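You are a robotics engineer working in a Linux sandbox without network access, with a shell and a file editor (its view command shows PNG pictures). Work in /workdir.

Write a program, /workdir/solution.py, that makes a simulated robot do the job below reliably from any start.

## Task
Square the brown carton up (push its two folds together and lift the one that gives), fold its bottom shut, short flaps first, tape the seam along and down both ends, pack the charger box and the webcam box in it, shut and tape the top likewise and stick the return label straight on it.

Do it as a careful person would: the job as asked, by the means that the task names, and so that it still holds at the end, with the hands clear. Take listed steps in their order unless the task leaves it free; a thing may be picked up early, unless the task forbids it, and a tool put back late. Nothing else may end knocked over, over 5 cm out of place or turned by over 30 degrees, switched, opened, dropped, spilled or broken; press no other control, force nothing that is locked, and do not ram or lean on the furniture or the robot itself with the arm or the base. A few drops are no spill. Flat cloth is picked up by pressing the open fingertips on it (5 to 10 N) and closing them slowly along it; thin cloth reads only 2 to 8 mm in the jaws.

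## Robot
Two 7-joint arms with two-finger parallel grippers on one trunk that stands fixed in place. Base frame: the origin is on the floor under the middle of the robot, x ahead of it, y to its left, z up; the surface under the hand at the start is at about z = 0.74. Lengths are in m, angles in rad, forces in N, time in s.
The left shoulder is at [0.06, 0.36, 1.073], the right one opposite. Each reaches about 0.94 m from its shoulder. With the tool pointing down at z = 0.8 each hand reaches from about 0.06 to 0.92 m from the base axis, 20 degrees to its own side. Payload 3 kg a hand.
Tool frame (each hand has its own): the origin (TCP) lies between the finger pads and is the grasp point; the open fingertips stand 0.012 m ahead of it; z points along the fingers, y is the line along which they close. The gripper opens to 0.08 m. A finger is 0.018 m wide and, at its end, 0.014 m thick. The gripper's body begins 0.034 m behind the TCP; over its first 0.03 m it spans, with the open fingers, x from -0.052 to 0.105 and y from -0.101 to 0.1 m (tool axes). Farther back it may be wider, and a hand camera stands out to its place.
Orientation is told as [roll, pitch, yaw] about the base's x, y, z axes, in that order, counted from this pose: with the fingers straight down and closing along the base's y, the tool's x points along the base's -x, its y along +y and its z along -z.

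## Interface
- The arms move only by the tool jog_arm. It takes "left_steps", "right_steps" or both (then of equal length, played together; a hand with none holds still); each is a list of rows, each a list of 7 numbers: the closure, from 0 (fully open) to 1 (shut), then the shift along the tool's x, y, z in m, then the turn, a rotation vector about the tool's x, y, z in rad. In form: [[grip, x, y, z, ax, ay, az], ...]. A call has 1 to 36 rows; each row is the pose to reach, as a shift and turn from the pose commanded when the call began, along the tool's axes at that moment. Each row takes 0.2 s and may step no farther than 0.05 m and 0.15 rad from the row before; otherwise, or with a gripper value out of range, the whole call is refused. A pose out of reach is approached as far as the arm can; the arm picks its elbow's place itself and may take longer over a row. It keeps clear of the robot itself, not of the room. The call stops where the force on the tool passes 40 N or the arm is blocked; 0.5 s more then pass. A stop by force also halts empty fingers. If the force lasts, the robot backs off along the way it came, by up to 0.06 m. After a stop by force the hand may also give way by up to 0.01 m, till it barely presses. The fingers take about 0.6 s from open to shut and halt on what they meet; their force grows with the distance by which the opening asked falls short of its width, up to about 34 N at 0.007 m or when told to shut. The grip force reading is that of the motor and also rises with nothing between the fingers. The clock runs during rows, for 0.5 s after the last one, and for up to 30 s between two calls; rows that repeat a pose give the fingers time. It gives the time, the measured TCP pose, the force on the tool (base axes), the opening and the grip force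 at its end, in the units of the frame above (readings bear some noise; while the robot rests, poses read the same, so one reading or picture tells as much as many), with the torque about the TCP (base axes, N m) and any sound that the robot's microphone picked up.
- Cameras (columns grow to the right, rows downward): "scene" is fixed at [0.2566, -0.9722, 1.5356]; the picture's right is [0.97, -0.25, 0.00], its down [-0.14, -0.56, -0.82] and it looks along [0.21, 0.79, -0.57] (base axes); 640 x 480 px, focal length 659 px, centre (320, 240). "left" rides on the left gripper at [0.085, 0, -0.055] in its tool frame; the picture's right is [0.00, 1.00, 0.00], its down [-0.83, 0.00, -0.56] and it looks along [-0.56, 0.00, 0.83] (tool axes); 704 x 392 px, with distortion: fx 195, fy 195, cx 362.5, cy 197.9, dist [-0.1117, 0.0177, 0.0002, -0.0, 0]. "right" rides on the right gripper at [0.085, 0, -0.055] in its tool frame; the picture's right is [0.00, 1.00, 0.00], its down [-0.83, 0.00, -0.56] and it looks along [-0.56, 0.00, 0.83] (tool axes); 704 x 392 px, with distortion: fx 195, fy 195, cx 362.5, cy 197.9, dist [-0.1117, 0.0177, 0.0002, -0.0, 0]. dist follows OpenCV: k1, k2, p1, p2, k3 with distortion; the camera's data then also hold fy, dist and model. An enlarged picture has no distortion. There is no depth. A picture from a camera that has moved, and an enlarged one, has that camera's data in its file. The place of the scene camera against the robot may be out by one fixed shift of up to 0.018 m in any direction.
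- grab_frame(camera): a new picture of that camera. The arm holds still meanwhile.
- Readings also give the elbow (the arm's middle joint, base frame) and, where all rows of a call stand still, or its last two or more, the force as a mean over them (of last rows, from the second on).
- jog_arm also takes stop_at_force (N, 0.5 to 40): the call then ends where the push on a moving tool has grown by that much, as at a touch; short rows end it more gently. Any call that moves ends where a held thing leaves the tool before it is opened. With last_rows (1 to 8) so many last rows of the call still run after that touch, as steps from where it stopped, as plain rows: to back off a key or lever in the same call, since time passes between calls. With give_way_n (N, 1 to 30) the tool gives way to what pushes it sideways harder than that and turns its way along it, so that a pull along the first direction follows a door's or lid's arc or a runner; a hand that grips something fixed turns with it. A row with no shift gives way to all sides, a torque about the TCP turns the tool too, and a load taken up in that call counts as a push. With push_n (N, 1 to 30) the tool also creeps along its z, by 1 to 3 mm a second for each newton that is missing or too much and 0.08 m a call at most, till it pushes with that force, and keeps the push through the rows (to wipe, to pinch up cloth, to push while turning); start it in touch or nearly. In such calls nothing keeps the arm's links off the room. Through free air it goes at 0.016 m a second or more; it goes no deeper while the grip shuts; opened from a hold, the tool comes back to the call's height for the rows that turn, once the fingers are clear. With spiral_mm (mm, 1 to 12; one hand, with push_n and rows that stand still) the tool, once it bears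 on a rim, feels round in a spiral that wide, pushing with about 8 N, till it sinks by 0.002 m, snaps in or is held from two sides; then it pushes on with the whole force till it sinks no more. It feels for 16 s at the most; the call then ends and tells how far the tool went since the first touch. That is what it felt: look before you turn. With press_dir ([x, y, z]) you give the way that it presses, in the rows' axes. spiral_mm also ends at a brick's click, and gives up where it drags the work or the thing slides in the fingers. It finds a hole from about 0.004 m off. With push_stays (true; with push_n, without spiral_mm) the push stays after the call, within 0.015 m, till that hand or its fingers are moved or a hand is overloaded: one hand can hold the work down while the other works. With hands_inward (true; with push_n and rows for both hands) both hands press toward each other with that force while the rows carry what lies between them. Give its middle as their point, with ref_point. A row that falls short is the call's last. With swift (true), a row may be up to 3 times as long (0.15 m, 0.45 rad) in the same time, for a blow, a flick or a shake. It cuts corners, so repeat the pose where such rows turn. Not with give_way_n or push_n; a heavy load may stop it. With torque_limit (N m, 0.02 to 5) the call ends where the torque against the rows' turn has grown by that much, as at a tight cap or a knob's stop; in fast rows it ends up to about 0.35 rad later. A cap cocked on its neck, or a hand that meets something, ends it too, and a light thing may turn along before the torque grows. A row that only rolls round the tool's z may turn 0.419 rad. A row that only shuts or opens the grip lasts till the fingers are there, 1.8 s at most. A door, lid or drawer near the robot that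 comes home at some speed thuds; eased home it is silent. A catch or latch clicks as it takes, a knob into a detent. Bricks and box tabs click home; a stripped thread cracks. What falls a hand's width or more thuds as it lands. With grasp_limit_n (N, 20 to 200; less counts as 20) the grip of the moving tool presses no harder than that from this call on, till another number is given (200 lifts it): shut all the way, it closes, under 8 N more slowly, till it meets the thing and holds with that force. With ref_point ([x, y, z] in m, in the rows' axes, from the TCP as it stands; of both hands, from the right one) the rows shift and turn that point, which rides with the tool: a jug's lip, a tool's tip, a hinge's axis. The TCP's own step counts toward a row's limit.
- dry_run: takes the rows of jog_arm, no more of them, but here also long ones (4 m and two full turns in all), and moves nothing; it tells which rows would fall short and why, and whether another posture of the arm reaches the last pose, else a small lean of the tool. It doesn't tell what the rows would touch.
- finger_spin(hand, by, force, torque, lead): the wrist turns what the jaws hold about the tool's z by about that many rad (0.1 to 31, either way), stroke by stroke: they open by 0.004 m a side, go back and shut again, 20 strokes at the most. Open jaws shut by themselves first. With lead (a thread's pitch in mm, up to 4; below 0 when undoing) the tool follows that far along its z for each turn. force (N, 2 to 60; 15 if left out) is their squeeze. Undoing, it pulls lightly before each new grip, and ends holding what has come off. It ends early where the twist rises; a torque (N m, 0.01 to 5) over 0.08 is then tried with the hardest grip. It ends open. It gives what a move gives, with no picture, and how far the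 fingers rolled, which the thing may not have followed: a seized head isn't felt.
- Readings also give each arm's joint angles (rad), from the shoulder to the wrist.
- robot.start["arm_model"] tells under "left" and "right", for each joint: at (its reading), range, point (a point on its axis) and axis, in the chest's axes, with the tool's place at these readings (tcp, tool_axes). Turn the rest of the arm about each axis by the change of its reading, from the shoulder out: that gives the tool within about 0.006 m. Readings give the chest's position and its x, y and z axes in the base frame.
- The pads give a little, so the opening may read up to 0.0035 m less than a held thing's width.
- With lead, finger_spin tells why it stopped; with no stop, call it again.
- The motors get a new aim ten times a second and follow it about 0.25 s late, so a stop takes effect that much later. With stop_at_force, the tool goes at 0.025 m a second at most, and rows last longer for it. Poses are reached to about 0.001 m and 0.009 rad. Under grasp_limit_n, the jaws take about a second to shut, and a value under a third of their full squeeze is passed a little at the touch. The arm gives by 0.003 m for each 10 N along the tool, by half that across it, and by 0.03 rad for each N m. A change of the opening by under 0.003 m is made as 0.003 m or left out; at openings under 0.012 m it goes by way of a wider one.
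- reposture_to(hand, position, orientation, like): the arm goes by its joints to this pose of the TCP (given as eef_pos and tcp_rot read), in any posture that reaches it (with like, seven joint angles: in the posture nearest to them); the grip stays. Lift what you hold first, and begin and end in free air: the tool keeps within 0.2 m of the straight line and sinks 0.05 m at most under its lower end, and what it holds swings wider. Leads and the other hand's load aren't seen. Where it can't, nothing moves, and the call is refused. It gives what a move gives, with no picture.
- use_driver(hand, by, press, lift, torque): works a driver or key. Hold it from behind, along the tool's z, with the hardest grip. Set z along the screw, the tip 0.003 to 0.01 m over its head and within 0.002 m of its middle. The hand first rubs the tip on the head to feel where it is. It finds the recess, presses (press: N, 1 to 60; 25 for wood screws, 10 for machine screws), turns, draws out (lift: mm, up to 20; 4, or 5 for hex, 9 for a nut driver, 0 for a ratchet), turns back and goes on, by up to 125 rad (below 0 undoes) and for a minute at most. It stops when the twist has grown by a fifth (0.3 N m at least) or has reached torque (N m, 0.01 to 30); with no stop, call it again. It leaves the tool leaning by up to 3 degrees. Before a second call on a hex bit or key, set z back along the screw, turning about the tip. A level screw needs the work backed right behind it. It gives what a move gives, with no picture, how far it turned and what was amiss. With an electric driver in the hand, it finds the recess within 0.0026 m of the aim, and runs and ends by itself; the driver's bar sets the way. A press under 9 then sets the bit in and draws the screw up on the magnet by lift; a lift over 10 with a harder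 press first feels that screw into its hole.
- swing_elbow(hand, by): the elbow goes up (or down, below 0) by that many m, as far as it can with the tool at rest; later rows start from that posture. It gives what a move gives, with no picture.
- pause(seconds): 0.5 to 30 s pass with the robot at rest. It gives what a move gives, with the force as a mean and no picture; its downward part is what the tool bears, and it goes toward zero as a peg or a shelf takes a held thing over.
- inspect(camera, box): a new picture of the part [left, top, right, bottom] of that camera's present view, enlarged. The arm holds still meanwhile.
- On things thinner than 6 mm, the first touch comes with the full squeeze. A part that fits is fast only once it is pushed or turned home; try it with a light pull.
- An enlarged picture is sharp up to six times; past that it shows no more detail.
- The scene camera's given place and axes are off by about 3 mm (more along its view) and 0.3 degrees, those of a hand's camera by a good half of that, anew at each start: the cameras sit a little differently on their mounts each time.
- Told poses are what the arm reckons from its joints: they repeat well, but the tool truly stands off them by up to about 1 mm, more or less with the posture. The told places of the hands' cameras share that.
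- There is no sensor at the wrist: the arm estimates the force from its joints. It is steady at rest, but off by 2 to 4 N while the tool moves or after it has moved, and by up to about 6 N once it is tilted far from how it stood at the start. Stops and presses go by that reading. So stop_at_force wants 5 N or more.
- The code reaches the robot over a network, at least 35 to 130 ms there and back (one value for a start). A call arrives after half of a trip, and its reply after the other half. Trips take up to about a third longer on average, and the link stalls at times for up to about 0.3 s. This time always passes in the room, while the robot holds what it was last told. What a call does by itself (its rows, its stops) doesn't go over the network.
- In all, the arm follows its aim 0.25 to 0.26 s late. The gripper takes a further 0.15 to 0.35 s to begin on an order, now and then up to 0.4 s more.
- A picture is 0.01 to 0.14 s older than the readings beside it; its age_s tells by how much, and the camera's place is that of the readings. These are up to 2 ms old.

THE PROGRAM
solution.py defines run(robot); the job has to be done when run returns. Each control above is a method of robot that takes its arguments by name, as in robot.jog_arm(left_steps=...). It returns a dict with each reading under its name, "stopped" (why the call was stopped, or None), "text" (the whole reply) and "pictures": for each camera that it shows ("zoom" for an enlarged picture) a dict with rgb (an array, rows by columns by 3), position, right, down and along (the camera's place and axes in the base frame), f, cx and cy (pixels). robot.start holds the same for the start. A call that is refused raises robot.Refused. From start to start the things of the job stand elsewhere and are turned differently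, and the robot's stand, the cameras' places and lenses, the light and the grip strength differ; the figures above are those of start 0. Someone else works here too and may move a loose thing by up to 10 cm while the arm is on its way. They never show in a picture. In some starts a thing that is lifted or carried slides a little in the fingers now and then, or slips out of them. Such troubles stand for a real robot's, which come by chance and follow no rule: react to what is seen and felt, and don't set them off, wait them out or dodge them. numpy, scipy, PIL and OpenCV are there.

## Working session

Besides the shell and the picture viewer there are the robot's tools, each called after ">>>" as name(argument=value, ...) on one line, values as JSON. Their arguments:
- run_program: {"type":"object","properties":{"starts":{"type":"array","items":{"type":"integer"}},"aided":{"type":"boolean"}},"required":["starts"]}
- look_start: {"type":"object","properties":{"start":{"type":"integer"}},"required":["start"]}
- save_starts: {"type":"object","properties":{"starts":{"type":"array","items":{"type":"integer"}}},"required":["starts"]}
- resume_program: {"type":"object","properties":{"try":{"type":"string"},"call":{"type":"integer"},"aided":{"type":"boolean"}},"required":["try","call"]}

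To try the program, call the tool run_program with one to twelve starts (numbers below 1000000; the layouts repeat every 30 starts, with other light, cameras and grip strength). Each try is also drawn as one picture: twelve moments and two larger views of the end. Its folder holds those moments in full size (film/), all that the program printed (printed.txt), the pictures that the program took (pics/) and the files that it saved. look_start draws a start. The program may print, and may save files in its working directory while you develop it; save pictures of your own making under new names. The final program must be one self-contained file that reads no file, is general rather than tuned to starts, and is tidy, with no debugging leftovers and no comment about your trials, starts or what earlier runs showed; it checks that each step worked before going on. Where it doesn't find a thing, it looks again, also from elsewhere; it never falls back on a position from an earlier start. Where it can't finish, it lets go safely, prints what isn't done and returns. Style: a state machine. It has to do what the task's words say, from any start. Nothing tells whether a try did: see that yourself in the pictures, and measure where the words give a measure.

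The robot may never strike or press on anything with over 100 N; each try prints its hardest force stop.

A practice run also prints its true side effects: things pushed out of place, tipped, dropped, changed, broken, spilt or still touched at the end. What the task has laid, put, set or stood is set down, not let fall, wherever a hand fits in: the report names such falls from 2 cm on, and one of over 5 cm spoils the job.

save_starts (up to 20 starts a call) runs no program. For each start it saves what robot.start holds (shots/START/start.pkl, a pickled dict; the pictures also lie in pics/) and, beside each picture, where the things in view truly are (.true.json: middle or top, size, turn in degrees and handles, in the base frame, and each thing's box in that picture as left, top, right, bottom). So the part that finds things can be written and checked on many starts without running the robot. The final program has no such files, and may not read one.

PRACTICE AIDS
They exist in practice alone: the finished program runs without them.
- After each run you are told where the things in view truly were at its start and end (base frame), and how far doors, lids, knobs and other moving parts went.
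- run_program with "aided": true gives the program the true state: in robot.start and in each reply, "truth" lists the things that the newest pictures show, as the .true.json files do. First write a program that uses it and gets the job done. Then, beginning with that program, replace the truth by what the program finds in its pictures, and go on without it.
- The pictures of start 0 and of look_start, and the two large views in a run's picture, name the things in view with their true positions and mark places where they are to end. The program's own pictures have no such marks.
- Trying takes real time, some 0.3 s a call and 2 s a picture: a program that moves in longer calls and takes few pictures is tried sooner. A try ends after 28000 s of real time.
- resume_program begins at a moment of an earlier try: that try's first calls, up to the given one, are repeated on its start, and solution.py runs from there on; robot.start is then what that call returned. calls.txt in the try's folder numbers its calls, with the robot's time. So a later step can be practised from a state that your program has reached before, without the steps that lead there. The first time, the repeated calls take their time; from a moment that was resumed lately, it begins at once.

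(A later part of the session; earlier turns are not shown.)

```bash
cd /workdir; cat src/e_rig.py src/f_see.py
```

```text
# ---------------------------------------------------------------- the robot

class Trouble(Exception):
    """A step did not work out."""


class Rig:
    """The robot with its newest readings and the poses it was last told; moves are given in the base frame."""

    def __init__(self, robot):
        self.robot = robot
        self.readings = dict(robot.start)
        self.aim = {hand: self.pose(hand) for hand in HANDS}
        self.closure = dict.fromkeys(HANDS, 0.0)
        self.sounds = []

    def call(self, control, **arguments):
        reply = getattr(self.robot, control)(**arguments)
        self.readings.update(reply)
        self.sounds += re.findall(r'\w+', str(reply.get('heard') or ''))
        return reply

    def pose(self, hand):
        turn = Rotation.from_euler('xyz', self.readings[hand + '_tcp_rot']).as_matrix()
        return Pose(vec(*self.readings[hand + '_eef_pos']), turn @ DOWN)

    def force(self, hand):
        return vec(*self.readings[hand + '_wrist_force'])

    def width(self, hand):
        return self.readings[hand + '_width']

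    @property
    def postures(self):
        return {hand: vec(*self.readings[hand + '_joint angles']) for hand in HANDS}

    def move(self, steps, stride=0.03, turn=0.12, closure=None, **options):
        """Takes the hands through the steps ({hand: pose}, one or a list). Gives why it was stopped, if it was."""
        steps = [steps] if isinstance(steps, dict) else list(steps)
        if closure is not None:
            self.closure.update(dict.fromkeys(steps[0], closure))
        fine = subdivide([self.aim, *steps], stride, turn)
        while fine:
            count = next((i for i, step in enumerate(fine[:36])
                          if any(self.aim[hand].gap_to(pose)[1] > 1.3 for hand, pose in step.items())), 36)
            batch, fine = fine[:count], fine[count:]
            rows = {hand + '_steps': [self.row(hand, step[hand]) for step in batch] for hand in batch[0]}
            stopped = self.call('jog_arm', **rows, **options)['stopped']
            self.aim.update(batch[-1])
            if not stopped and any(pose.gap_to(self.pose(hand))[0] > 0.02 for hand, pose in batch[-1].items()):
                stopped = 'a hand fell short of its aim'
            if stopped:
                self.aim = {hand: self.pose(hand) for hand in HANDS}
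                return stopped
        return None

    def row(self, hand, pose):
        change = self.aim[hand].inverse() @ pose
        return [self.closure[hand], *change.p.tolist(), *Rotation.from_matrix(change.R).as_rotvec().tolist()]

    def go(self, steps, **options):
        """A move that is not meant to be stopped."""
        stopped = self.move(steps, **options)
        if stopped:
            raise Trouble(f'a move was stopped: {stopped}')

    def grip(self, closure, *hands):
        self.go([{hand: self.aim[hand] for hand in hands}] * 3, closure=closure)

    def wait(self, seconds):
        self.call('pause', seconds=seconds)

    def repose(self, hand, pose, like):
        """Goes by the joints to a pose, in the posture nearest to the given one. Tells whether the robot took it on."""
        try:
            stopped = self.call('reposture_to', hand=hand, position=pose.p.tolist(), like=like.tolist(),
                                orientation=Rotation.from_matrix(pose.R @ DOWN).as_euler('xyz').tolist())['stopped']
        except self.robot.Refused:
            return False
        self.aim[hand] = pose
        if stopped:
            self.aim = {hand: self.pose(hand) for hand in HANDS}
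            raise Trouble(f'a change of posture was stopped: {stopped}')
        return True

    def picture(self, camera, box=None):
        if box is None:
            return self.call('grab_frame', camera=camera)['pictures'][camera]
        return self.call('inspect', camera=camera, box=box)['pictures']['zoom']

# ---------------------------------------------------------------- seeing

class View:
    """A picture of a hand's camera. Colours are told against the grey of the table top."""

    def __init__(self, picture, arms):
        self.camera = Pose(vec(*picture['position']),
                           np.column_stack([picture['right'], picture['down'], picture['along']]))
        self.focus, self.centre = vec(picture['f'], picture['fy']), vec(picture['cx'], picture['cy'])
        self.bend = picture['dist'][:2]
        self.rgb = cv2.GaussianBlur(picture['rgb'].astype(np.float32), (0, 0), 0.7) + 2
        self.size = self.rgb.shape[1::-1]
        rows, columns = np.indices(self.rgb.shape[:2])
        bent = (np.dstack([columns, rows]) - self.centre) / self.focus
        straight = bent
        for _ in range(12):
            straight = 0.3 * straight + 0.7 * bent / self.bending(straight)
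        rays = np.dstack([straight, np.ones(rows.shape)]) @ self.camera.R.T
        self.rays = (rays / np.linalg.norm(rays, axis=2, keepdims=True)).astype(np.float32)
        self.open = ~self.hidden_by(*arms)
        self.on_table = self.rays[..., 2] < -0.6
        self.maps = {}

    def bending(self, points):
        square = (points * points).sum(-1, keepdims=True)
        return 1 + square * (self.bend[0] + square * self.bend[1])

    def project(self, points):
        local = self.camera.inverse() @ points
        straight = local[..., :2] / np.maximum(local[..., 2:], 0.01)
        straight = straight / np.maximum(1, np.linalg.norm(straight, axis=-1, keepdims=True) / 3.5)
        return self.centre + self.focus * straight * self.bending(straight)

    def hidden_by(self, centres, radii):
        offsets = centres - self.camera.p
        distances = np.linalg.norm(offsets, axis=1)
        apart = distances > radii + 0.02
        toward = (offsets / distances[:, None])[apart].astype(np.float32)
        covered = (self.rays[::4, ::4] @ toward.T > np.sqrt(1 - (radii / distances)[apart] ** 2)).any(2)
        return cv2.resize(cv2.dilate(covered.astype(np.uint8), np.ones((3, 3))), self.size) > 0

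    def silhouette(self, faces):
        mask = np.zeros(self.open.shape, np.uint8)
        for outline in np.round(self.project(faces) * 16).astype(np.int32):
            cv2.fillPoly(mask, [outline], 1, cv2.LINE_8, 4)
        return mask

    def table_colour(self, usual):
        """The log colour that the table top has, or would have, at each pixel."""
        logs = np.log(self.rgb)
        tint = logs[..., [0, 2]] - logs[..., 1:2]
        grey = area = self.on_table & self.open & (self.rgb[..., 1] > 50)
        middle = usual[[0, 2]] - usual[1]
        for reach in (0.16, 0.1, 0.07, 0.05, 0.05):
            grey = area & (np.linalg.norm(tint - middle, axis=2) < reach)
            if grey.sum() < 3000:
                return np.broadcast_to(usual, logs.shape), usual
            middle = np.median(tint[grey], 0)
        level = np.median(logs[grey, 1])
        field = np.full(grey.shape, level, np.float32)
        for above in (0.2, 0.12, 0.1):
            off = logs[..., 1] - field
            weight = (grey & (off < above) & (off > -0.3)).astype(np.float32)
            field = (smooth(weight * logs[..., 1]) + 0.01 * level) / (smooth(weight) + 0.01)
        cast = vec(middle[0], 0, middle[1])
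        return field[..., None] + cast, level + cast

    def classify(self, usual):
        """Makes a map for each kind of surface, from -1 (surely not) through 0 (unknown) to 1; gives the table's colour."""
        reference, usual = self.table_colour(usual)
        red, green, blue = (np.log(self.rgb) - reference).astype(np.float32).transpose(2, 0, 1)
        redness, blueness = red - green, blue - green
        tint = np.hypot(redness, blueness)
        warmth, blush = 1.45 * redness - 2.15 * blueness, redness + 0.68 * blueness
        lit = (self.rgb[..., 1] - 14) / 8
        white = np.minimum((green - 0.14) / 0.1, (0.16 - tint) / 0.04)
        dark = np.minimum((-0.4 - green) / 0.25, (-0.08 - warmth) / 0.15)
        grey = np.minimum((0.1 - tint) / 0.05, (green + 0.7) / 0.2)
        cream = np.minimum.reduce([(redness - blueness - 0.035) / 0.03, (green + 0.3) / 0.2, (0.2 - tint) / 0.05])
        kinds = {'card': np.minimum.reduce([(warmth - 0.5) / 0.4, (0.3 - blush) / 0.1, lit]),
                 'tape': np.minimum((warmth - 1.6) / 0.3, lit),
                 'roll': np.minimum.reduce([(warmth - 0.6) / 0.5, (0.4 - blush) / 0.2, lit]),
                 'red': np.minimum((blush - 0.4) / 0.35, lit),
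                 'teal': np.maximum(np.minimum((-redness - 0.18) / 0.15, lit), np.minimum((green - 0.1) / 0.1, 0)),
                 'white': white, 'feeder': np.maximum(dark, white), 'paper': np.maximum(cream, white),
                 'table': np.maximum(grey, -0.15)}
        for kind, values in kinds.items():
            values = np.clip(values, -1, 1)
            if kind in ('card', 'roll', 'paper', 'feeder', 'white'):
                values = np.where(self.on_table, values, np.clip(values, -0.1 if kind == 'paper' else -1, 0.1))
            self.maps[kind] = values * self.open
        return usual

    def evidence(self, kind, faces):
        mask = self.silhouette(faces)
        return cv2.mean(self.maps[kind], mask)[0] * cv2.countNonZero(mask)

    def sample(self, kind, points):
        """A map's values at points in space; 0 outside the picture."""
        pixels = self.project(points).astype(np.float32)
        return cv2.remap(self.maps[kind], pixels[..., 0], pixels[..., 1], cv2.INTER_LINEAR)


def smooth(image):
    small = cv2.resize(image, None, fx=0.125, fy=0.125, interpolation=cv2.INTER_AREA)
    return cv2.resize(cv2.GaussianBlur(small, (0, 0), 5), image.shape[::-1])


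def quad(*corners):
    corners = np.array(corners, float)
    shares = np.linspace(0, 1, 6, endpoint=False)[:, None, None]
    return (corners + shares * (np.roll(corners, -1, 0) - corners)).swapaxes(0, 1).reshape(1, -1, 3)


def plate(x0, x1, y0, y1, z):
    return quad((x0, y0, z), (x1, y0, z), (x1, y1, z), (x0, y1, z))


def disc(x, y, z, radius):
    return np.array([[(x + radius * cosd(angle), y + radius * sind(angle), z) for angle in range(0, 360, 15)]])


def prism(face, height):
    """A level plate with the sides that reach from it down by a height."""
    rim = face[0, ::6]
    sides = [quad(a, b, b - height * Z, a - height * Z) for a, b in zip(rim, np.roll(rim, -1, 0))]
    return np.vstack([face, *sides])


class Shape(namedtuple('Shape', 'parts turns extras size', defaults=[(), None])):
    """What a thing looks like: parts(*extras) gives (kind of surface, faces) pairs in the thing's frame.

    It is sought in the given turns against the table. Extras are further measures, each as (usual value, spread).
    The carton's shapes have a size: half its extent in x and in y, and its height.
    """

    @property
    def usual_parts(self):
        return self.parts(*(usual for usual, _ in self.extras))


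Sight = namedtuple('Sight', 'place extras match')


def fit(views, shape, start, steps, rounds):
    """Climbs from (x, y, yaw, *extras) to where the shape covers the most of its colours."""
    usual, spread = np.reshape(shape.extras, (-1, 2)).T

    def cost(values):
        return -evidence(views, shape, values) + 30 * (((values[3:] - usual) / spread) ** 2).sum()
    values = vec(*start)
    for shrink in (1, 0.4, 0.15)[:rounds]:
        simplex = values + np.vstack([np.zeros(len(values)), np.diag(shrink * vec(*steps, *spread))])
        result = minimize(cost, values, method='Nelder-Mead',
                          options={'initial_simplex': simplex, 'maxfev': 18 * len(values), 'xatol': 0, 'fatol': 0})
        values = result.x
    return -result.fun, values


def evidence(views, shape, values):
    place = spot(*values[:3])
    return sum(view.evidence(kind, place @ faces) for kind, faces in shape.parts(*values[3:]) for view in views)


def match(views, shape, place, extras):
    """Near 1 where the shape is filled with its colours and they end at its outline; 0 if it is out of sight."""
    inside, around = [], []
    for view in views:
        for kind, faces in shape.parts(*extras):
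            mask = view.silhouette(place @ faces)
            rim = cv2.dilate(mask, np.ones((13, 13))) > cv2.dilate(mask, np.ones((3, 3)))
            inside.append(view.maps[kind][(mask > 0) & view.open & view.on_table])
            around.append(view.maps[kind][rim & view.open & view.on_table])
    inside, around = np.concatenate(inside), np.concatenate(around)
    if np.count_nonzero(inside) < max(100, len(inside) / 4) or len(around) < 50:
        return 0.0
    return (inside > 0).sum() / np.count_nonzero(inside) - (around > 0).mean()


def likely_places(views, shape, area, count=5):
    """Rough places (x, y, yaw) where the shape's plan covers the most of its colours, as seen from above."""
    cell = max(0.005, max(np.ptp(faces[..., :2]) for _, faces in shape.usual_parts) / 50)
    x, y = (np.arange(-half, half, cell) for half in area.half[:2])
    ground = area.pose @ np.dstack([*np.meshgrid(x, y), np.zeros((len(y), len(x)))]) * (1, 1, 0) + TABLE_Z * Z
    layers = [(faces, sum(view.sample(kind, ground + np.median(faces[..., 2]) * Z) for view in views))
              for kind, faces in shape.usual_parts]
    found = []
    for turn in shape.turns:
        total = 0
        for faces, seen in layers:
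            plan = np.zeros((81, 81), np.float32)
            for outline in np.round((faces @ rot(Z, turn).T)[..., :2] / cell + 40).astype(np.int32):
                cv2.fillPoly(plan, [outline], 1)
            total = total + cv2.filter2D(seen, -1, plan, borderType=cv2.BORDER_CONSTANT)
        for peak in np.argwhere((total == cv2.dilate(total, np.ones((15, 15)))) & (total > max(0, total.max() / 2))):
            found.append((total[tuple(peak)], *ground[tuple(peak)][:2], area.pose.yaw + turn))
    chosen = []
    for _, *place in sorted(found, reverse=True):
        if all(math.dist(place[:2], other[:2]) > 0.04 or abs(wrap(place[2] - other[2])) > 25 for other in chosen):
            chosen.append(place)
    return chosen[:count]


def locate(views, shape, area, expected=None):
    """Where a thing lies: near the expected place, or else anywhere in the area."""
    usual = [value for value, _ in shape.extras]

    def sight(starts):
        rough = [fit(views, shape, start, (0.012, 0.012, 7), 1) for start in starts]
        _, values = fit(views, shape, max(rough, key=lambda result: result[0])[1], (0.004, 0.004, 2), 3)
        place = spot(*values[:3])
        return Sight(place, values[3:], match(views, shape, place, values[3:]))
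    best = Sight(None, None, 0.0)
    if expected is not None:
        best = sight([(*expected.p[:2], expected.yaw, *usual)])
        if best.match > 0.7 and best.place.gap_to(expected)[0] < 0.02:
            return best
    starts = [(*place, *usual) for place in likely_places(views, shape, area)]
    return max([best, sight(starts)], key=lambda found: found.match) if starts else best


# ---------------------------------------------------------------- what the things look like

def rigid(*parts):
    return lambda: parts


def lying_carton(angle):
    """The squared carton on its long wall, open toward the robot."""
    reach = LONG_WALL / 2 + FLAP
    upper = vec(0, -WIDTH * cosd(angle), WIDTH * sind(angle) + BOARD)
    corners = [vec(0, -END, 0), vec(0, END, 0), vec(0, END, BOARD) + upper, vec(0, -END, BOARD) + upper]
    return [('card', np.vstack([quad(a - reach * X, a + reach * X, b + reach * X, b - reach * X)
                                for a, b in zip(corners, corners[1:] + corners[:1])]))]


def standing_carton(top, closed, near, far, left, right):
    """The carton with its long flaps' creases at that height and its upper flaps folded in by these angles."""
    faces = [plate(-SIDE, SIDE, -END, END, 0)] if closed else []
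    for out, along, angle, crease in ((-SIDE * X, END * Y, near, top), (SIDE * X, END * Y, far, top),
                                      (END * Y, SIDE * X, left, top - BOARD), (-END * Y, SIDE * X, right, top - BOARD)):
        hinge, span = out + crease * Z, along - 1.5 * BOARD * unit(along)
        edge = hinge + FLAP * (cosd(angle) * Z - sind(angle) * unit(out))
        faces += [quad(out - along, out + along, hinge + along, hinge - along),
                  quad(hinge - span, hinge + span, edge + span, edge - span)]
    return [('card', np.vstack(faces))]


def lying(angle):
    return Shape(lying_carton, range(-60, 61, 15), ((angle, 15),),
                 (TUBE / 2, END + 0.01 + WIDTH * cosd(angle), WIDTH * sind(angle) + 0.01))


def standing(upright, long, short):
    """The carton upright or bottom up, its upper flaps folded in by about these (angle, spread)."""
    crease = UPRIGHT if upright else BOTTOM_UP
    size = SIDE + FLAP * max(0, -sind(long[0])), END, crease + BOARD + FLAP * max(cosd(long[0]), cosd(short[0]))
    return Shape(lambda *angles: standing_carton(crease, upright, *angles), range(-60, 61, 15), (long, long, short, short), size)


UNFOLDED, SPREAD, SPRUNG, LEVEL, TAPED = (0, 6), (-52, 15), (53, 12), (88, 5), (90, 1)


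def parcel(kind, length, width, height):
    top = plate(-length / 2, length / 2, -width / 2, width / 2, height)
    return Shape(rigid((kind, top if kind == 'white' else prism(top, height))), range(0, 180, 15))


TABLE_TOP = plate(-0.275, 0.275, -0.4, 0.4, 0)
TABLE = Shape(rigid(('table', TABLE_TOP)), range(-70, 71, 10))
LEAFLET_TOP = vec(0.116, 0, 0.28)
LEAFLET = Shape(rigid(('paper', quad(-0.21 * Y, 0.21 * Y, 0.21 * Y + LEAFLET_TOP, -0.21 * Y + LEAFLET_TOP))), (-15, 0, 15))
FLAT_CARTON = Shape(rigid(('card', plate(-0.1265, 0.1265, -0.185, 0.185, 0.006))), range(-60, 61, 10), size=FLAT)
GUN = Shape(rigid(('roll', np.vstack([disc(*ROLL, z, 0.055) for z in (0.005, 0.03, 0.052)])),
                  *[('red', prism(plate(-0.058, 0.069, -0.01, 0.01, 0.045), 0.03)),
                    ('red', disc(*ROLL, 0.052, 0.037))] * 2), range(0, 360, 10))
LABEL = Shape(rigid(('feeder', prism(plate(-0.022, 0.081, -0.056, 0.056, 0.07), 0.07)),
                    *[('white', plate(-0.057, 0.057, -0.038, 0.038, LABEL_HEIGHT))] * 2), range(-60, 61, 15))
```

```bash
cd /workdir; cat src/g_eyes.py src/g_stroke.py; sed -n 1,250p src/h_job.py
```

```text
# ---------------------------------------------------------------- what is known of the table

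LOOKOUTS = [both(lambda side: Pose(vec(x, y + 0.23 * side, z), DOWN))
            for x, y, z in ((0.415, -0.15, 1.2), (0.47, -0.08, 1.17), (0.38, -0.22, 1.24))]


def straight(x, y, yaw=0.0):
    return Pose(vec(x, y, 0), rot(Z, yaw))


class World:
    """Where the things are, and what they look like at present."""

    def __init__(self):
        self.shapes = {'table': TABLE, 'leaflet': LEAFLET, 'carton': FLAT_CARTON, 'tape gun': GUN, 'label': LABEL,
                       **{name: parcel(box.kind, *box.size) for name, box in PARCELS.items()}}
        self.places = {}
        self.extras = {}
        self.greys = dict.fromkeys(HANDS, np.log(vec(146, 146, 142)))
        self.views = {}

    @property
    def area(self):
        return Block.on(self.places['table'], (-0.3, -0.43, 0), (0.3, 0.43, 0))

    def outline(self, name):
        parts = self.shapes[name].parts(*self.extras[name]) if name in self.extras else self.shapes[name].usual_parts
        return self.places[name] @ np.vstack([faces for _, faces in parts])

    def classify(self, ignored=()):
        """Tells the colours of the newest views. Those of the ignored things do not count as anything else's."""
        for hand, view in self.views.items():
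            if 'table' in self.places:
                view.on_table = view.silhouette(self.places['table'] @ TABLE_TOP) > 0
            for name in ignored:
                if name in self.places:
                    view.on_table &= cv2.dilate(view.silhouette(self.outline(name)), np.ones((5, 5))) == 0
            self.greys[hand] = view.classify(self.greys[hand])

    def sight(self, name, shape, expected):
        """The best fit of a thing's shape in the newest views. A poorer match will do where it was expected."""
        if name == 'table':
            self.classify()
            return locate(self.views.values(), shape, Block.on(spot(0, 0, 0), (0.1, -0.9, 0), (1.2, 0.7, 0)))
        self.classify(LOOKALIKES[name])
        if name == 'leaflet':
            expected = self.places['table'] @ straight(0.11, 0)
        sight = locate(self.views.values(), shape, self.area, expected)
        if expected and sight.place and sight.place.gap_to(expected)[0] < 0.012:
            return sight._replace(match=sight.match + 0.15)
        return sight

    def spy(self, name, *forms):
        """Looks for a thing, which may have any of the forms (expected place, shape). Tells whether it was found."""
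        best, shape = Sight(None, None, 0.0), None
        for expected, form in forms or [(self.places.get(name), self.shapes[name])]:
            sight = self.sight(name, form, expected)
            if sight.match > best.match:
                best, shape = sight, form
            if best.match > 0.9:
                break
        if best.match < LEAST_MATCH.get(name, 0.55) + 0.15 * (len(forms) > 1):
            return False
        self.places[name], self.shapes[name], self.extras[name] = best.place, shape, best.extras
        return True

    def expect_carton(self, place, shape):
        self.places['carton'], self.shapes['carton'] = place, shape
        self.extras.pop('carton', None)

    def blocks(self, carton=None):
        """The things as obstacles, by name; the carton may be thought of as having another (place, size)."""
        if 'table' not in self.places:
            return {('table', 0): Block.on(spot(0, 0, 0), (0.2, -1, -0.1), (1.2, 1, 0.1))}
        place, size = carton or (self.places.get('carton'), self.shapes['carton'].size)
        places, half = {**self.places, 'carton': place}, vec(*size)
        extents = {'table': [((-0.275, -0.4, -0.1), (0.275, 0.4, 0), 0)],
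                   'carton': [(half * (-1, -1, 0), half, 0)],
                   'tape gun': [((-0.06, -0.012, 0), (0.07, 0.012, 0.047), 0), ((0.18, -0.05, 0), (0.248, 0.01, 0.056), 0)],
                   'label': [((-0.03, -0.06, 0), (0.085, 0.06, 0.076), 0), ((-0.057, -0.038, 0.07), (0, 0.038, 0.076), 0)],
                   **{name: [(vec(*box.size) * (-0.5, -0.5, 0), vec(*box.size) * (0.5, 0.5, 1), 0)]
                      for name, box in PARCELS.items()}}
        blocks = {(name, index): Block.on(places[name], low, high, 0.01)
                  for name, parts in extents.items() if places.get(name) for index, (low, high, _) in enumerate(parts)}
        if 'tape gun' in places:
            for turn in (0, 60, 120):
                blocks['tape gun', turn + 2] = Block.on(places['tape gun'] @ straight(*ROLL, turn),
                                                        (-0.053, -0.022, 0), (0.053, 0.022, 0.058), 0.01)
        if 'leaflet' in places:
            board = Pose(LEAFLET_TOP / 2, axes(LEAFLET_TOP, X))
            blocks['leaflet', 0] = Block(places['leaflet'] @ board, vec(0.003, 0.21, 0.152), 0.03)
        blocks['wall', 0] = Block.on(places['table'], (0.28, -2, -1), (1, 2, 2))
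        return blocks

    def room(self, place, half):
        """How far the carton, of that half size, would be at a place from the other things and the table's edges."""
        rim = place @ np.vstack([plate(-half[0], half[0], -half[1], half[1], 0.02)[0],
                                 plate(-half[0], half[0], -half[1], half[1], 0.002)[0]])
        others = [block.clearance(rim, 0) for (name, _), block in self.blocks().items() if name not in ('table', 'carton')]
        inset = (vec(0.275, 0.4) - np.abs(self.places['table'].inverse() @ rim)[:, :2]).min()
        return min(others), inset


LOOKALIKES = {'leaflet': (), 'carton': ('leaflet',), 'tape gun': ('leaflet', 'carton'), 'label': ('leaflet',),
              'charger box': ('leaflet', 'label'), 'webcam box': ('leaflet',)}
LEAST_MATCH = {'table': 0.3, 'leaflet': 0.4, 'tape gun': 0.5}


# ---------------------------------------------------------------- one strip of tape

class TapeStroke:
    """Rolls the gun up one end wall, along the seam and down the other, led by the force and the sound of the tape.

    The tape rips off the roll wherever the roller presses it on, and snaps where the blade cuts it.
    """
    TAIL = 0.042

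    def __init__(self, rig, place, top):
        self.rig, self.place, self.top = rig, place, top
        self.first_hold, self.aside, self.last_hold = (place @ pose for pose in holding(top))
        self.free = np.zeros(3)
        self.height = None

    def roll(self, *way, stride=0.005, turn=0.05):
        """Takes the roller through points (along, over the top, lean). Gives the force on it and the sounds."""
        self.rig.sounds.clear()
        self.rig.go([{'right': self.place @ rolling(along, self.top + up, lean)} for along, up, lean in way],
                    stride=stride, turn=turn)
        return self.rig.force('right') @ self.place.R - self.free, list(self.rig.sounds)

    def feel(self, points, outward, force):
        """Edges the roller on through the points till the tape takes or it presses with that force."""
        for point in points:
            push, sounds = self.roll(point, point)
            if 'rip' in sounds or push @ outward > force:
                return point, sounds
        raise Trouble('the roller does not meet the carton')

    def hold(self, pose):
        """Presses both long flaps down with the left hand."""
        self.rig.go([{'left': pose.shifted(0.08 * Z)}, {'left': pose.shifted(0.05 * Z)}])
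        self.rig.go({'left': pose.shifted(-0.0035 * Z)}, stride=0.006)

    def up_the_first_end(self):
        self.hold(self.first_hold)
        start = (0.138, -self.TAIL, 3)
        self.free, _ = self.roll((0.145, 0, 3), start, start, start, stride=0.02)
        (along, _, _), heard = self.feel([(s, -self.TAIL, 3) for s in np.arange(0.129, 0.105, -0.0015)], Y, 10)
        heard += self.roll(*((along - 0.002, up, 3) for up in (-self.TAIL, 0, 0.008, 0.021)), stride=0.004)[1]
        if 'rip' not in heard:
            raise Trouble('the tape does not take on the end wall')
        self.roll((0.1, 0.021, -10))
        self.place = self.place @ straight(0, along - 0.119)

    def along_the_seam(self):
        (_, height, _), _ = self.feel([(0.1, up, -10) for up in np.arange(0.018, 0.002, -0.001)], Z, 5.5)
        stations = np.arange(0.082, -0.09, -0.0185)
        for along in stations:
            if along == stations[2]:
                self.rig.go([{'left': self.first_hold.shifted(0.04 * Z)}, {'left': self.aside}])
            lean = np.interp(along, (-0.085, 0.063), (38, -10))
            push, sounds = self.roll((along, height - give(lean), lean))
            height += 0.001 * (push[2] > 10) - 0.001 * (push[2] < 7 and 'rip' not in sounds)
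        self.hold(self.last_hold)
        self.roll((-0.108, height - give(48), 48))
        self.height = height - 0.0125

    def down_the_second_end(self):
        def points(*way):
            return [(along, self.height + up, lean) for along, up, lean in way]
        clear = (-0.134, -0.012, 50)
        self.free += self.roll(*points((-0.117, 0.009, 50), (-0.124, 0.004, 50), clear, clear, clear))[0]
        (along, _, _), _ = self.feel(points(*((s, -0.012, 50) for s in np.arange(-0.1295, -0.11, 0.0015))), -Y, 4.5)
        along += 0.002
        self.roll(*points((along, -0.012, 50), (along, -self.TAIL + 0.001, 50)), stride=0.004)
        for point in points(*((along, -self.TAIL, lean) for lean in range(46, 33, -2))):
            if 'snap' in self.roll(point)[1]:
                break
        else:
            raise Trouble('the tape was not cut')
        self.roll((-0.16, -self.TAIL, 42))
        self.roll((-0.2, 0.1, 30), stride=0.02, turn=0.1)
        self.rig.go({'left': self.last_hold.shifted(0.1 * Z)})


def give(lean):
    """How much lower the roller has to be told to press as hard as at the start: the wrist gives with the lever."""
    return np.interp(lean, (-10, 10, 25, 50), (0, -0.0004, 0.0004, 0.003))


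# ---------------------------------------------------------------- the job

GUN_LEEWAY = 0.035
LYING_SHIFT = -0.028
TRIES = 4
STEPS = ('square the carton', 'fold the bottom', 'tape the bottom', *(f'pack the {name}' for name in PARCELS),
         'fold the top', 'tape the top', 'put the tape gun back', 'stick the label')

# Something for the arms to do, by any one of its options, with the carton at a (place, size)
Demand = namedtuple('Demand', 'options closure carton touched gun weight', defaults=[('carton',), False, 1.0])


class Job:
    """The state machine. Each state returns the next one, or raises Trouble.

    After trouble the hands are got clear, and the job goes on in the state that was named as the fallback.
    """

    def __init__(self, robot):
        self.rig = Rig(robot)
        self.planner = Planner(robot.start)
        self.world = World()
        self.to_do = list(STEPS)
        self.fallback = None
        self.load = None
        self.upright = False
        self.opened = 0.0
        self.gun_home = None
        self.label_side = None
        self.packing = None
        self.work_place = None

    def run(self, state):
        setbacks = Counter()
        while state:
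            self.fallback, name = state, (state.__name__, len(self.to_do))
            try:
                state = state()
            except Trouble as trouble:
                print(f'{state.__name__}: {trouble}')
                setbacks[name] += 1
                self.get_clear()
                state = self.fallback if setbacks[name] < TRIES else None
        self.leave()
        print('Not done: ' + ', '.join(self.to_do) if self.to_do else 'Done.')

    def done(self, step):
        if step in self.to_do:
            self.to_do.remove(step)

    @property
    def side(self):
        return 'top' if self.upright else 'bottom'

    @property
    def crease(self):
        return UPRIGHT if self.upright else BOTTOM_UP

    @property
    def top(self):
        return LID if self.upright else BOTTOM

    @property
    def parcel(self):
        """The box that is to be packed next."""
        return next((name for name in PARCELS if f'pack the {name}' in self.to_do), None)

    # ------------------------------------------------------------ letting go

    def holds(self, name):
        hand, low, high = ('right', 0.015, 0.028) if name == 'tape gun' else ('left', 0.028, 0.062)
        return self.load == name and low < self.rig.width(hand) < high

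    def get_clear(self):
        """Sets the carton down if it is carried, and lifts the hands off whatever they touch."""
        rig = self.rig
        if self.load == 'carton':
            rig.move(raised(rig.aim, -0.12), stride=0.005, stop_at_force=8)
            apart = 0.02 * unit(rig.aim['left'].p - rig.aim['right'].p)
            rig.move([dict(rig.aim)] * 3, closure=0.4)
            rig.move({hand: rig.aim[hand].shifted(side * apart) for hand, side in HANDS.items()}, stride=0.005)
        if self.load != 'label' and not self.holds(self.load):
            self.load = None
        for hand, loads in (('left', ('label', *PARCELS)), ('right', ('tape gun',))):
            if self.load not in loads and rig.closure[hand] > 0.6:
                rig.move([{hand: rig.aim[hand]}] * 3, closure=0.3)
        rig.move({hand: pose.shifted(np.clip(TABLE_Z + 0.5 - pose.p[2], 0, 0.14) * Z) for hand, pose in rig.aim.items()},
                 stride=0.015)

    def leave(self):
        """Puts down what is still held, and takes the hands away."""
        try:
            if self.holds('tape gun'):
                self.put_gun_back()
            elif self.holds(self.parcel):
                self.put_box_back()
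            self.shape_hands(0)
            self.travel(self.planner.parked)
        except Trouble as trouble:
            print(f'leave: {trouble}')
            self.get_clear()

    # ------------------------------------------------------------ looking

    def look(self, hands=HANDS):
        postures = self.rig.postures
        balls = [self.planner.arms[hand].balls(postures[hand], hand_balls(self.rig.width(hand))) for hand in HANDS]
        arms = [np.concatenate(part) for part in zip(*balls)]
        self.world.views = {hand: View(self.rig.picture(hand), arms) for hand in hands}

    def look_from(self, *lookouts):
        self.shape_hands(0, gun=self.load == 'tape gun')
        self.approach({index: [lookout] for index, lookout in enumerate(lookouts)}, self.scene(), 0.3)
        self.look()

    def find(self, name, *forms):
        """Finds a thing in the newest views, or else from other places."""
        for index in range(len(LOOKOUTS) + 1):
            if index:
                self.look_from(*LOOKOUTS[index - 1:], *LOOKOUTS[:index - 1])
            if self.world.spy(name, *forms):
                return self.world.places[name]
        raise Trouble(f'the {name} was not found')

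    def look_round(self, *forms):
        """Looks at the whole table anew. Tells which of the forms (expected place, shape) the carton has."""
        self.look_from(*LOOKOUTS)
        self.find('carton', *forms)
        for name in list(self.world.places):
            if name not in ('table', 'leaflet', 'carton'):
                self.world.spy(name)
        return next(index for index, (_, shape) in enumerate(forms) if shape is self.world.shapes['carton'])

    # ------------------------------------------------------------ getting there

    def shape_hands(self, closure, gun=False):
        """Tells the planner how wide the hands will be, and whether the gun is held."""
        self.planner.tool_balls = dict.fromkeys(HANDS, hand_balls(0.08 * (1 - closure)))
        if gun:
            self.planner.tool_balls['right'] = np.vstack([hand_balls(0.02), GUN_BALLS])

    def scene(self, *touched, carton=None):
        """The obstacles; what a hand holds is none."""
        blocks = {key: block for key, block in self.world.blocks(carton).items()
                  if key[0] != self.load or key[0] == 'label'}
        return Scene({key: block for key, block in blocks.items() if key[0] not in touched},
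                     {key: block for key, block in blocks.items() if key[0] in touched})

    def best(self, options, scene, enough=0.75, least=0.0):
        """The option (a list of steps) with the best plan, as its key and that plan."""
        best = (None, Plan(-3.0, None, 'no way'))
        for key, steps in options.items():
            plan = self.planner.rate(steps, scene, self.planner.parked, least)
            if plan.merit > best[1].merit:
                best, least = (key, plan), max(least, plan.merit)
            if plan.merit > enough:
                break
        return best

    def travel(self, goals):
        """Takes the arms by their joints to the goal postures."""
        for _ in range(2):
            merit, legs = self.planner.route(goals, self.scene(), self.rig.postures)
            if merit < 0:
                raise Trouble('there is no clear way for the arms')
            if all([self.swing(hand, posture) for hand, passing in legs for posture in passing]):
                return

    def swing(self, hand, goal):
        """Moves an arm straight by its joints, or else only its hand along that way. Tells whether it was the former."""
        arm, start = self.planner.arms[hand], self.rig.postures[hand]
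        way = np.linspace(start, goal, 1 + 4 * math.ceil(np.abs(goal - start).max() / 0.7))
        for index in range(4, len(way), 4):
            if not self.rig.repose(hand, arm.pose(way[index]), way[index]):
                self.rig.go([{hand: arm.pose(posture)} for posture in way[index - 3:]])
                return False
        return True

    def approach(self, options, scene, enough=0.75):
        """Brings the hands to the first step of the best option, and gives its key."""
        key, plan = self.best(options, scene, enough)
        if plan.merit < 0:
            raise Trouble(f'the arms have no room ({plan.why})')
        self.travel(plan.postures)
        self.rig.go(options[key][0])
        return key

    def hover(self, name, options, closure, touched=()):
        """Comes over a thing for the best of options(place), until it is seen to lie there still.

        Gives its place and the key of the option.
        """
        for _ in range(4):
            place = self.world.places[name]
            self.shape_hands(closure, gun=self.load == 'tape gun')
            key = self.approach(options(place), self.scene(name, *touched))
            hands = list(options(place)[key][0])
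            self.rig.grip(closure, *hands)
            self.look(hands)
            aims = dict(self.rig.aim)
            found = self.find(name)
            far, angle = found.gap_to(place)
            if far < 0.015 and angle < 0.1 and all(aims[hand] is self.rig.aim[hand] for hand in HANDS):
                return found, key
        raise Trouble(f'the {name} does not stay where it was seen')

    def squeeze(self, step, gap, inward, force, stride):
        """Closes the hands in on the carton, from a gap, till they press with that force. Gives the gap then."""
        def pressure():
            return (self.rig.force('left') - self.rig.force('right')) @ inward / 2
        free = pressure()
        self.rig.go(step(gap), stride=0.004)
        while pressure() - free < force:
            gap -= stride
            if gap < -0.02:
                raise Trouble('the carton is not between the hands')
            self.rig.go(step(gap))
        return gap

    # ------------------------------------------------------------ choosing places

    def places_by(self, candidates, half, least_room, demands, enough):
        """The first of the candidate places that is good enough, else the best; gives its merit too.

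        demands(place) yields what the arms have to do there.
        """
        best = (-1.0, None)
        for place in candidates:
            others, inset = self.world.room(place, half)
            merit = 20 * (inset - least_room[1]) + 0.3
            if others < least_room[0] or inset < least_room[1] or merit <= best[0]:
                continue
            for demand in demands(place):
                merit = min(merit, self.merit(demand, best[0]))
                if merit <= max(best[0], 0):
                    break
            best = max(best, (merit, place), key=lambda option: option[0])
            if best[0] >= enough:
                break
        return best

    def merit(self, demand, least=0.0):
        self.shape_hands(demand.closure, demand.gun)
        scene = self.scene(*demand.touched, carton=demand.carton)
        return demand.weight * self.best(demand.options, scene, 0.6 / demand.weight, max(least, 0) / demand.weight)[1].merit

    def open_places(self):
        """Places well out on the table, where the hands can roll the carton between them."""
```

```bash
cd /workdir; sed -n 251,680p src/h_job.py
```

```text
        table = self.world.places['table']
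        places = [table @ straight(x, y, yaw) for x in (-0.15, -0.11, -0.07, -0.04) for y in (-0.08, -0.04, 0, 0.04, 0.08)
                  for yaw in {0, round(-table.yaw / 2)}]
        return sorted(places, key=lambda place: np.linalg.norm(place.p[:2] - (0.47, -0.13)) + abs(place.yaw) / 500)

    def turning(self, turnovers, *moves):
        """The demand to turn the carton over from start to end, for any one of the moves (start, end)."""
        clear = [(start, end) for start, end in moves
                 if min(self.world.room(start.toward(end, share), (SIDE, END))[0] for share in (0.3, 0.6, 1)) > 0.005]
        return Demand({(way, index): way.outline(*move) for index, move in enumerate(clear) for way in turnovers}, 0.55,
                      (moves[0][0], (SIDE, END, turnovers[0].tops[0])))

    def landing(self, turnovers, start, wanted=None):
        """Where to set the carton down after turning it: at the wanted place if possible. Gives merit and place."""
        return self.places_by([wanted] * bool(wanted) + self.open_places()[:14] + [start], (SIDE, END), (0.01, -0.005),
                              lambda end: [self.turning(turnovers, (start, end))], 0.5)

    def squaring_place(self):
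        """The nearest place where the hands fit beside the flat carton, and its merit."""
        start = self.world.places['carton']
        shifts = [(x, y, yaw) for x in np.arange(-0.075, 0.11, 0.025) for y in np.arange(-0.06, 0.07, 0.01)
                  for yaw in range(-24, 25, 8)]
        shifts.sort(key=lambda shift: math.hypot(shift[0], shift[1], shift[2] / 400))
        places = [start @ straight(*shift) for shift in shifts]
        places = [place for place in places if self.world.room(start.toward(place, 0.5), FLAT[:2])[0]
                  >= min(0.002, self.world.room(start, FLAT[:2])[0] - 0.001)]

        def demands(place):
            lying = place @ straight(0, LYING_SHIFT)
            yield Demand({0: along(place, squaring())}, 0.6, (place, FLAT), ('carton', 'table'))
            yield self.turning(STANDING_UP, *((lying, end) for end in [lying, *self.open_places()[:3]]))
        return self.places_by(places, FLAT[:2], (0.002, -0.04), demands, 0.4)

    def working_place(self):
        """A place where the flaps can be folded and taped, and its merit."""
        world, crease = self.world, self.crease
        places = [world.places['table'] @ straight(x, y, yaw) for x in (-0.19, -0.173, -0.155, -0.13)
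                  for y in np.arange(-0.15, 0.12, 0.035) for yaw in (10, 0, -8, -16, -24, -32, -40)]
        places.sort(key=lambda place: np.linalg.norm(place.p[:2] - (0.39, -0.16)) + abs(place.yaw + 20) / 250)

        def demands(place):
            carton = place, (SIDE, END, crease + 0.055)
            yield Demand({0: along(place, taping(self.top))}, 0.35, carton, ('carton', 'tape gun'), gun=True)
            yield Demand({0: along(world.places['tape gun'], taking_gun())}, 0.3, carton, ('tape gun', 'table'), weight=1.5)
            yield Demand(short_options(place, crease), 0, carton)
            yield Demand(long_options(place, crease, self.upright), 1, carton)
            if self.upright:
                yield Demand(spreading_options(place), 1, carton)
                yield Demand(labelling_options(place, 1), 1, carton)
            else:
                yield self.turning(shifting(BOTTOM), (place, place))
        return self.places_by(places, (SIDE, END), (0.03, -0.02), demands, 0.5)

    def choose_work_place(self):
        merit, self.work_place = self.working_place()
        if merit <= 0:
            raise Trouble('there is no place to work on the carton')

    # ------------------------------------------------------------ states: erecting the carton

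    def survey(self):
        self.look_from(*LOOKOUTS)
        for name in self.world.shapes:
            self.find(name)
        return self.make_room

    def make_room(self):
        """Slides the flat carton aside if the hands would not fit beside it."""
        rig, start = self.rig, self.world.places['carton']
        merit, place = self.squaring_place()
        if not self.gun_home and (merit < 0.35 or self.working_place()[0] < 0.35):
            return self.move_gun_aside
        if merit <= 0:
            self.fallback = self.survey
            raise Trouble('there is no room beside the carton')
        far, angle = place.gap_to(start)
        if far > 0.001 or angle > 0.01:
            start, _ = self.hover('carton', lambda at: {0: [placed(at, on_flat(0.18)), placed(at, on_flat(0.01)),
                                                            placed(place, on_flat(0.01))]}, 0.6, ['table'])
            rig.go(placed(start, on_flat(0.03)))
            rig.go(placed(start, on_flat(0.005)), stride=0.005)
            rig.go([placed(start.toward(place, share), on_flat(0.005)) for share in (0.25, 0.5, 0.75, 1)], stride=0.008)
            rig.go(placed(place, on_flat(0.1)), stride=0.02)
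            self.world.places['carton'] = place
        return self.square

    def move_gun_aside(self):
        start = self.world.places['tape gun'] if self.holds('tape gun') else self.grasp_gun()
        end = self.beside_home(GUN_LEEWAY)
        self.rig.go([placed(at, {'right': GUN_GRIP.shifted(0.004 * Z)}) for at in (start, end)], stride=0.006)
        self.release_gun(end)
        return self.make_room

    def square(self):
        """Pushes the two folds together, lifts the one that gives, and holds the walls past square till they stay."""
        rig, angle = self.rig, self.opened
        middle = straight(0, -WIDTH / 2 * bool(angle))
        self.fallback = self.check_square if angle else self.make_room
        place, _ = self.hover('carton', lambda at: {0: along(at @ middle, squaring(angle))}, 0.6, ['table'])
        place = place @ middle
        self.fallback = self.check_square
        rig.go(placed(place, raised(on_folds(angle, gap=0.007), 0.022)))
        rig.go(placed(place, on_folds(angle, gap=0.007)), stride=0.005, stop_at_force=15)
        gap = -0.003
        if not angle:
            gap = self.squeeze(lambda gap: placed(place, on_folds(0, gap=gap)), -0.002, place.R[:, 1], 23, 0.001)
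        angles = [next_angle for next_angle in (4, 6, 9, 12, 16, *range(20, 131, 5)) if next_angle > angle]
        rig.go(along(place, opening(angles, gap)), stride=0.007)
        rig.wait(20)
        rig.go(along(place, letting_down(gap)), stride=0.007)
        left, right = (place.inverse() @ rig.aim[hand] for hand in HANDS)
        rig.go(placed(place, {'left': left.shifted(0.01 * Y)}), stride=0.002)
        rig.go(along(place, [{'left': left.shifted(vec(0, 0.03, 0.06)), 'right': right.shifted(vec(0, -0.01, 0.01))},
                             {'left': left.shifted(vec(0, 0.07, 0.23)), 'right': right.shifted(vec(0, -0.04, 0.1))}]))
        self.world.expect_carton(place @ straight(0, LYING_SHIFT), lying(90))
        return self.check_square

    def check_square(self):
        world, place = self.world, self.world.places['carton']
        self.look_round((place, lying(90)), (place @ straight(0, WIDTH / 2), lying(20)))
        angle = world.extras['carton'][0]
        if angle > 70:
            self.done('square the carton')
            return self.stand_up
        self.opened, self.fallback = angle, self.square
        if angle < 8:
            self.opened, self.fallback = 0.0, self.make_room
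            world.expect_carton(world.places['carton'] @ straight(0, -WIDTH / 2), FLAT_CARTON)
        raise Trouble(f'the walls stand at {angle:.0f} degrees')

    def turn(self, turnovers, merit, end):
        """Clamps the carton by its end walls, turns it and sets it down at the end place."""
        rig = self.rig
        if merit <= 0:
            raise Trouble('there is no room to turn the carton')
        start, way = self.hover('carton', lambda at: {way: way.outline(at, end) for way in turnovers}, 0.55)
        rig.go(placed(start, way.taking(0.02)), stride=0.02, stop_at_force=15)
        self.load = 'carton'
        gap = self.squeeze(lambda gap: placed(start, way.taking(gap)), 0.0, start.R[:, 1], 11, 0.0015)
        rig.go(way.way(start, end, gap), stride=0.015, turn=0.09)
        rig.go(placed(end, way.leaving(gap)), stride=0.003)
        rig.go(placed(end, way.leaving(0.02)), stride=0.005)
        self.load = None
        self.world.places['carton'] = end
        rig.go(way.outline(start, end)[-1])
        return end

    def stand_up(self):
        """Stands the tube on its top flaps."""
        self.fallback = self.check_standing
        self.choose_work_place()
        end = self.turn(STANDING_UP, *self.landing(STANDING_UP, self.world.places['carton'], self.work_place))
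        self.world.expect_carton(end, standing(False, UNFOLDED, UNFOLDED))
        return self.check_standing

    def check_standing(self):
        place = self.world.places['carton']
        if self.look_round((place, standing(False, UNFOLDED, UNFOLDED)), (place, lying(90))):
            self.fallback = self.stand_up
            raise Trouble('the carton still lies on its side')
        return self.carry

    def turn_over(self):
        """Turns the carton onto its taped bottom."""
        self.fallback = self.check_upright
        self.upright = True
        self.choose_work_place()
        start = self.world.places['carton']
        landing = self.landing(TURNING_OVER, start, self.work_place)
        if landing[0] < 0.35:
            def demands(place):
                yield self.turning(TURNING_OVER, (place, place))
                yield self.turning(shifting(BOTTOM), (start, place))
            stage = self.places_by(self.open_places(), (SIDE, END), (0.03, 0.0), demands, 0.5)
            if stage[0] > landing[0] + 0.1:
                landing = self.landing(TURNING_OVER, self.turn(shifting(BOTTOM), *stage), self.work_place)
        self.world.expect_carton(self.turn(TURNING_OVER, *landing), standing(True, UNFOLDED, UNFOLDED))
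        return self.check_upright

    def check_upright(self):
        place = self.world.places['carton']
        self.look_round((place, standing(True, UNFOLDED, UNFOLDED)))
        return self.carry

    def carry(self):
        """Takes the carton by its short flaps to the work place."""
        rig, end = self.rig, self.work_place
        far, angle = end.gap_to(self.world.places['carton'])
        if far > 0.01 or angle > 0.05:
            start, _ = self.hover('carton', lambda at: {0: carrying(self.crease, at, end)}, 0.4)
            steps = carrying(self.crease, start, end)
            rig.go(steps[1], stride=0.02)
            rig.grip(1, *HANDS)
            if min(rig.width(hand) for hand in HANDS) < 0.0012:
                raise Trouble('a short flap is not between the fingers')
            rig.go(steps[2:-1], stride=0.015, turn=0.06)
            rig.grip(0.4, *HANDS)
            rig.go(steps[-1])
            self.world.places['carton'] = end
        return self.spread if self.upright else self.fold_short

    # ------------------------------------------------------------ states: flaps

    def flap_angles(self, place, long, short):
        """Looks at the upper flaps: gives the angles of the two long ones."""
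        self.world.expect_carton(place, standing(self.upright, long, short))
        self.look()
        self.find('carton')
        return self.world.extras['carton'][:2]

    def spread(self):
        rig = self.rig
        place, near = self.hover('carton', spreading_options, 1)
        steps = along(place, spreading(near))
        rig.go(steps[1], stride=0.02)
        rig.go(steps[2:-3], stride=0.008)
        rig.wait(6)
        rig.go(steps[-3:], stride=0.015)
        if max(self.flap_angles(place, SPREAD, UNFOLDED)) > -25:
            raise Trouble('a long flap does not stay spread')
        return self.take_box

    def fold_short(self):
        rig, crease = self.rig, self.crease
        place, lean = self.hover('carton', lambda at: short_options(at, crease), 0)
        steps = short_options(place, crease)[lean]
        rig.go(steps[1], stride=0.02)
        rig.go(steps[2:-3], stride=0.008)
        rig.wait(15)
        rig.go(steps[-3], stride=0.008)
        rig.go(steps[-2:])
        self.world.expect_carton(place, standing(self.upright, SPREAD if self.upright else UNFOLDED, LEVEL))
        return self.fold_long

    def fold_long(self):
        rig, crease = self.rig, self.crease
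        place, near = self.hover('carton', lambda at: long_options(at, crease, self.upright), 1)
        steps = long_options(place, crease, self.upright)[near]
        rig.go(steps[1], stride=0.02)
        if rig.move(steps[2:-5], stride=0.008, stop_at_force=20):
            self.fallback = self.fold_short
            raise Trouble('the short flaps are in the way of the long ones')
        rig.go(steps[-5:-3], stride=0.008)
        rig.wait(10)
        rig.go(steps[-3:], stride=0.015)
        if min(self.flap_angles(place, SPRUNG, LEVEL)) < 38:
            raise Trouble('a long flap has sprung back too far')
        self.done(f'fold the {self.side}')
        return self.take_gun

    # ------------------------------------------------------------ states: tape

    def grasp_gun(self):
        rig = self.rig
        place, _ = self.hover('tape gun', lambda at: {0: along(at, taking_gun())}, 0.3, ['table'])
        _, near, grip = along(place, taking_gun())
        rig.go(near)
        rig.go(grip, stride=0.008, stop_at_force=12)
        rig.grip(1, 'right')
        self.load = 'tape gun'
        if not self.holds('tape gun'):
            raise Trouble('the tape gun was not gripped')
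        self.gun_home = self.gun_home or place
        return place

    def release_gun(self, place):
        over, near, grip = along(place, taking_gun())
        self.rig.move(grip, stride=0.005, stop_at_force=10)
        self.rig.grip(0.3, 'right')
        self.load, self.world.places['tape gun'] = None, place
        self.rig.go([near, over])

    def beside_home(self, by):
        """The gun's own place, moved that far toward the table's right edge if there is room."""
        table = self.world.places['table']
        return self.gun_home.shifted(-np.clip((table.inverse() @ self.gun_home.p)[1] + 0.355, 0, by) * table.R[:, 1])

    def take_gun(self):
        if not self.holds('tape gun'):
            over, near, _ = along(self.grasp_gun(), taking_gun())
            self.rig.go(near, stride=0.01)
            self.rig.go(over)
        return self.tape if f'tape the {self.side}' in self.to_do else self.put_gun_back

    def tape(self):
        rig, top, place = self.rig, self.top, self.world.places['carton']
        self.fallback = self.take_gun
        self.shape_hands(0.35, gun=True)
        self.approach({0: along(place, taping(top))}, self.scene('carton'))
        rig.grip(0.35, 'left')
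        self.look(['left'])
        far, angle = self.find('carton').gap_to(place)
        if far > 0.012 or angle > 0.07:
            self.look_round((self.world.places['carton'], self.world.shapes['carton']))
            raise Trouble('the carton has been moved')
        stroke = TapeStroke(rig, place, top)
        stroke.up_the_first_end()
        stroke.along_the_seam()
        stroke.down_the_second_end()
        self.world.expect_carton(stroke.place, standing(self.upright, TAPED, TAPED))
        self.done(f'tape the {self.side}')
        return self.put_gun_back

    def put_gun_back(self):
        self.fallback = self.take_gun
        self.shape_hands(0.35, gun=True)
        leeways = (0, GUN_LEEWAY / 2, GUN_LEEWAY) if self.upright else (GUN_LEEWAY, 0)
        options = {by: along(self.beside_home(by), taking_gun()) for by in leeways}
        place = self.beside_home(self.approach(options, self.scene('table', 'tape gun'), 0.25))
        self.rig.go(placed(place, taking_gun()[1]))
        self.release_gun(place)
        return self.check_tape

    def check_tape(self):
        place, _ = self.hover('carton', lambda at: {0: [placed(at, over_ends(self.top))]}, 0)
        if self.upright:
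            self.done('put the tape gun back')
        return self.take_label if self.upright else self.turn_over

    # ------------------------------------------------------------ states: packing

    def packing_options(self, place):
        box, carton = PARCELS[self.parcel], self.world.places['carton']
        return {(turn, facing): box.packing(place, turn, carton, facing) for facing in (-1, 1) for turn in (0, 180)}

    def take_box(self):
        rig, name = self.rig, self.parcel
        place, self.packing = self.hover(name, self.packing_options, 0.08, ['table', 'carton'])
        _, take, lifted, over, leave = self.packing_options(place)[self.packing]
        rig.go(raised(take, 0.04))
        rig.go(take, stride=0.008, stop_at_force=12)
        rig.grip(1, 'left')
        self.load = name
        if not self.holds(name):
            raise Trouble(f'the {name} was not gripped')
        rig.go(raised(take, 0.03), stride=0.01)
        rig.go(lifted)
        return self.stow_box

    def stow_box(self):
        rig, name = self.rig, self.parcel
        self.fallback = self.take_box
        *_, over, leave = self.packing_options(self.world.places[name])[self.packing]
        rig.go(over)
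        rig.go(raised(leave, 0.03), stride=0.015)
        rig.move(leave, stride=0.004, stop_at_force=7)
        rig.grip(0.1, 'left')
        self.load = None
        rig.go(over, stride=0.02)
        self.look(['left'])
        self.world.places.pop(name)
        self.done(f'pack the {name}')
        return self.take_box if self.parcel else self.fold_short

    def put_box_back(self):
        _, take, lifted, _, _ = self.packing_options(self.world.places[self.parcel])[self.packing]
        self.rig.go(lifted)
        self.rig.move(take, stride=0.005, stop_at_force=7)
        self.rig.grip(0.08, 'left')
        self.load = None
        self.rig.go(lifted)

    # ------------------------------------------------------------ states: label

    def take_label(self):
        rig = self.rig
        place, self.label_side = self.hover('label', lambda at: {side: along(at, peeling(side)) for side in (1, -1)}, 0.62, ['table'])
        steps = along(place, peeling(self.label_side))
        rig.go(steps[1], stride=0.02)
        rig.go(steps[2], stride=0.01)
        rig.grip(1, 'left')
        self.load = 'label'
        rig.go(steps[3:], stride=0.006)
        self.look(['left'])
        return self.stick_label

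    def stick_label(self):
        rig, side = self.rig, self.label_side
        place, across = self.hover('carton', lambda at: labelling_options(at, side), 1)
        *lay, press, slide_off, away = along(place, labelling(across, side))
        rig.go(lay[1], stride=0.015)
        rig.go([*lay[2:], press], stride=0.005)
        rig.grip(0.85, 'left')
        self.load = None
        rig.go(slide_off, stride=0.004)
        rig.go(away, stride=0.015)
        dabs = along(place, smoothing(across))
        for closure in (1, 0.5):
            rig.go([raised(dabs[0], 0.01)] * 4, closure=closure)
            rig.go(dabs, stride=0.008)
        rig.go(raised(dabs[-1], 0.1))
        return self.check_label

    def check_label(self):
        place, _ = self.hover('carton', lambda at: {0: [placed(at, over_ends(self.top))]}, 0)
        self.done('stick the label')
        return None


def along(place, steps):
    return [placed(place, step) for step in steps]


def short_options(place, crease):
    return {lean: along(place, short_fold(crease, lean)) for lean in (0, 15)}


def long_options(place, crease, spread):
    return {near: along(place, long_fold(crease, spread, near)) for near in HANDS}


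def spreading_options(place):
    return {near: along(place, spreading(near)) for near in HANDS}


def labelling_options(place, side):
    return {across: along(place, labelling(across, side)) for across in (0.031, -0.031)}


def run(robot):
    job = Job(robot)
    job.run(job.survey)
```

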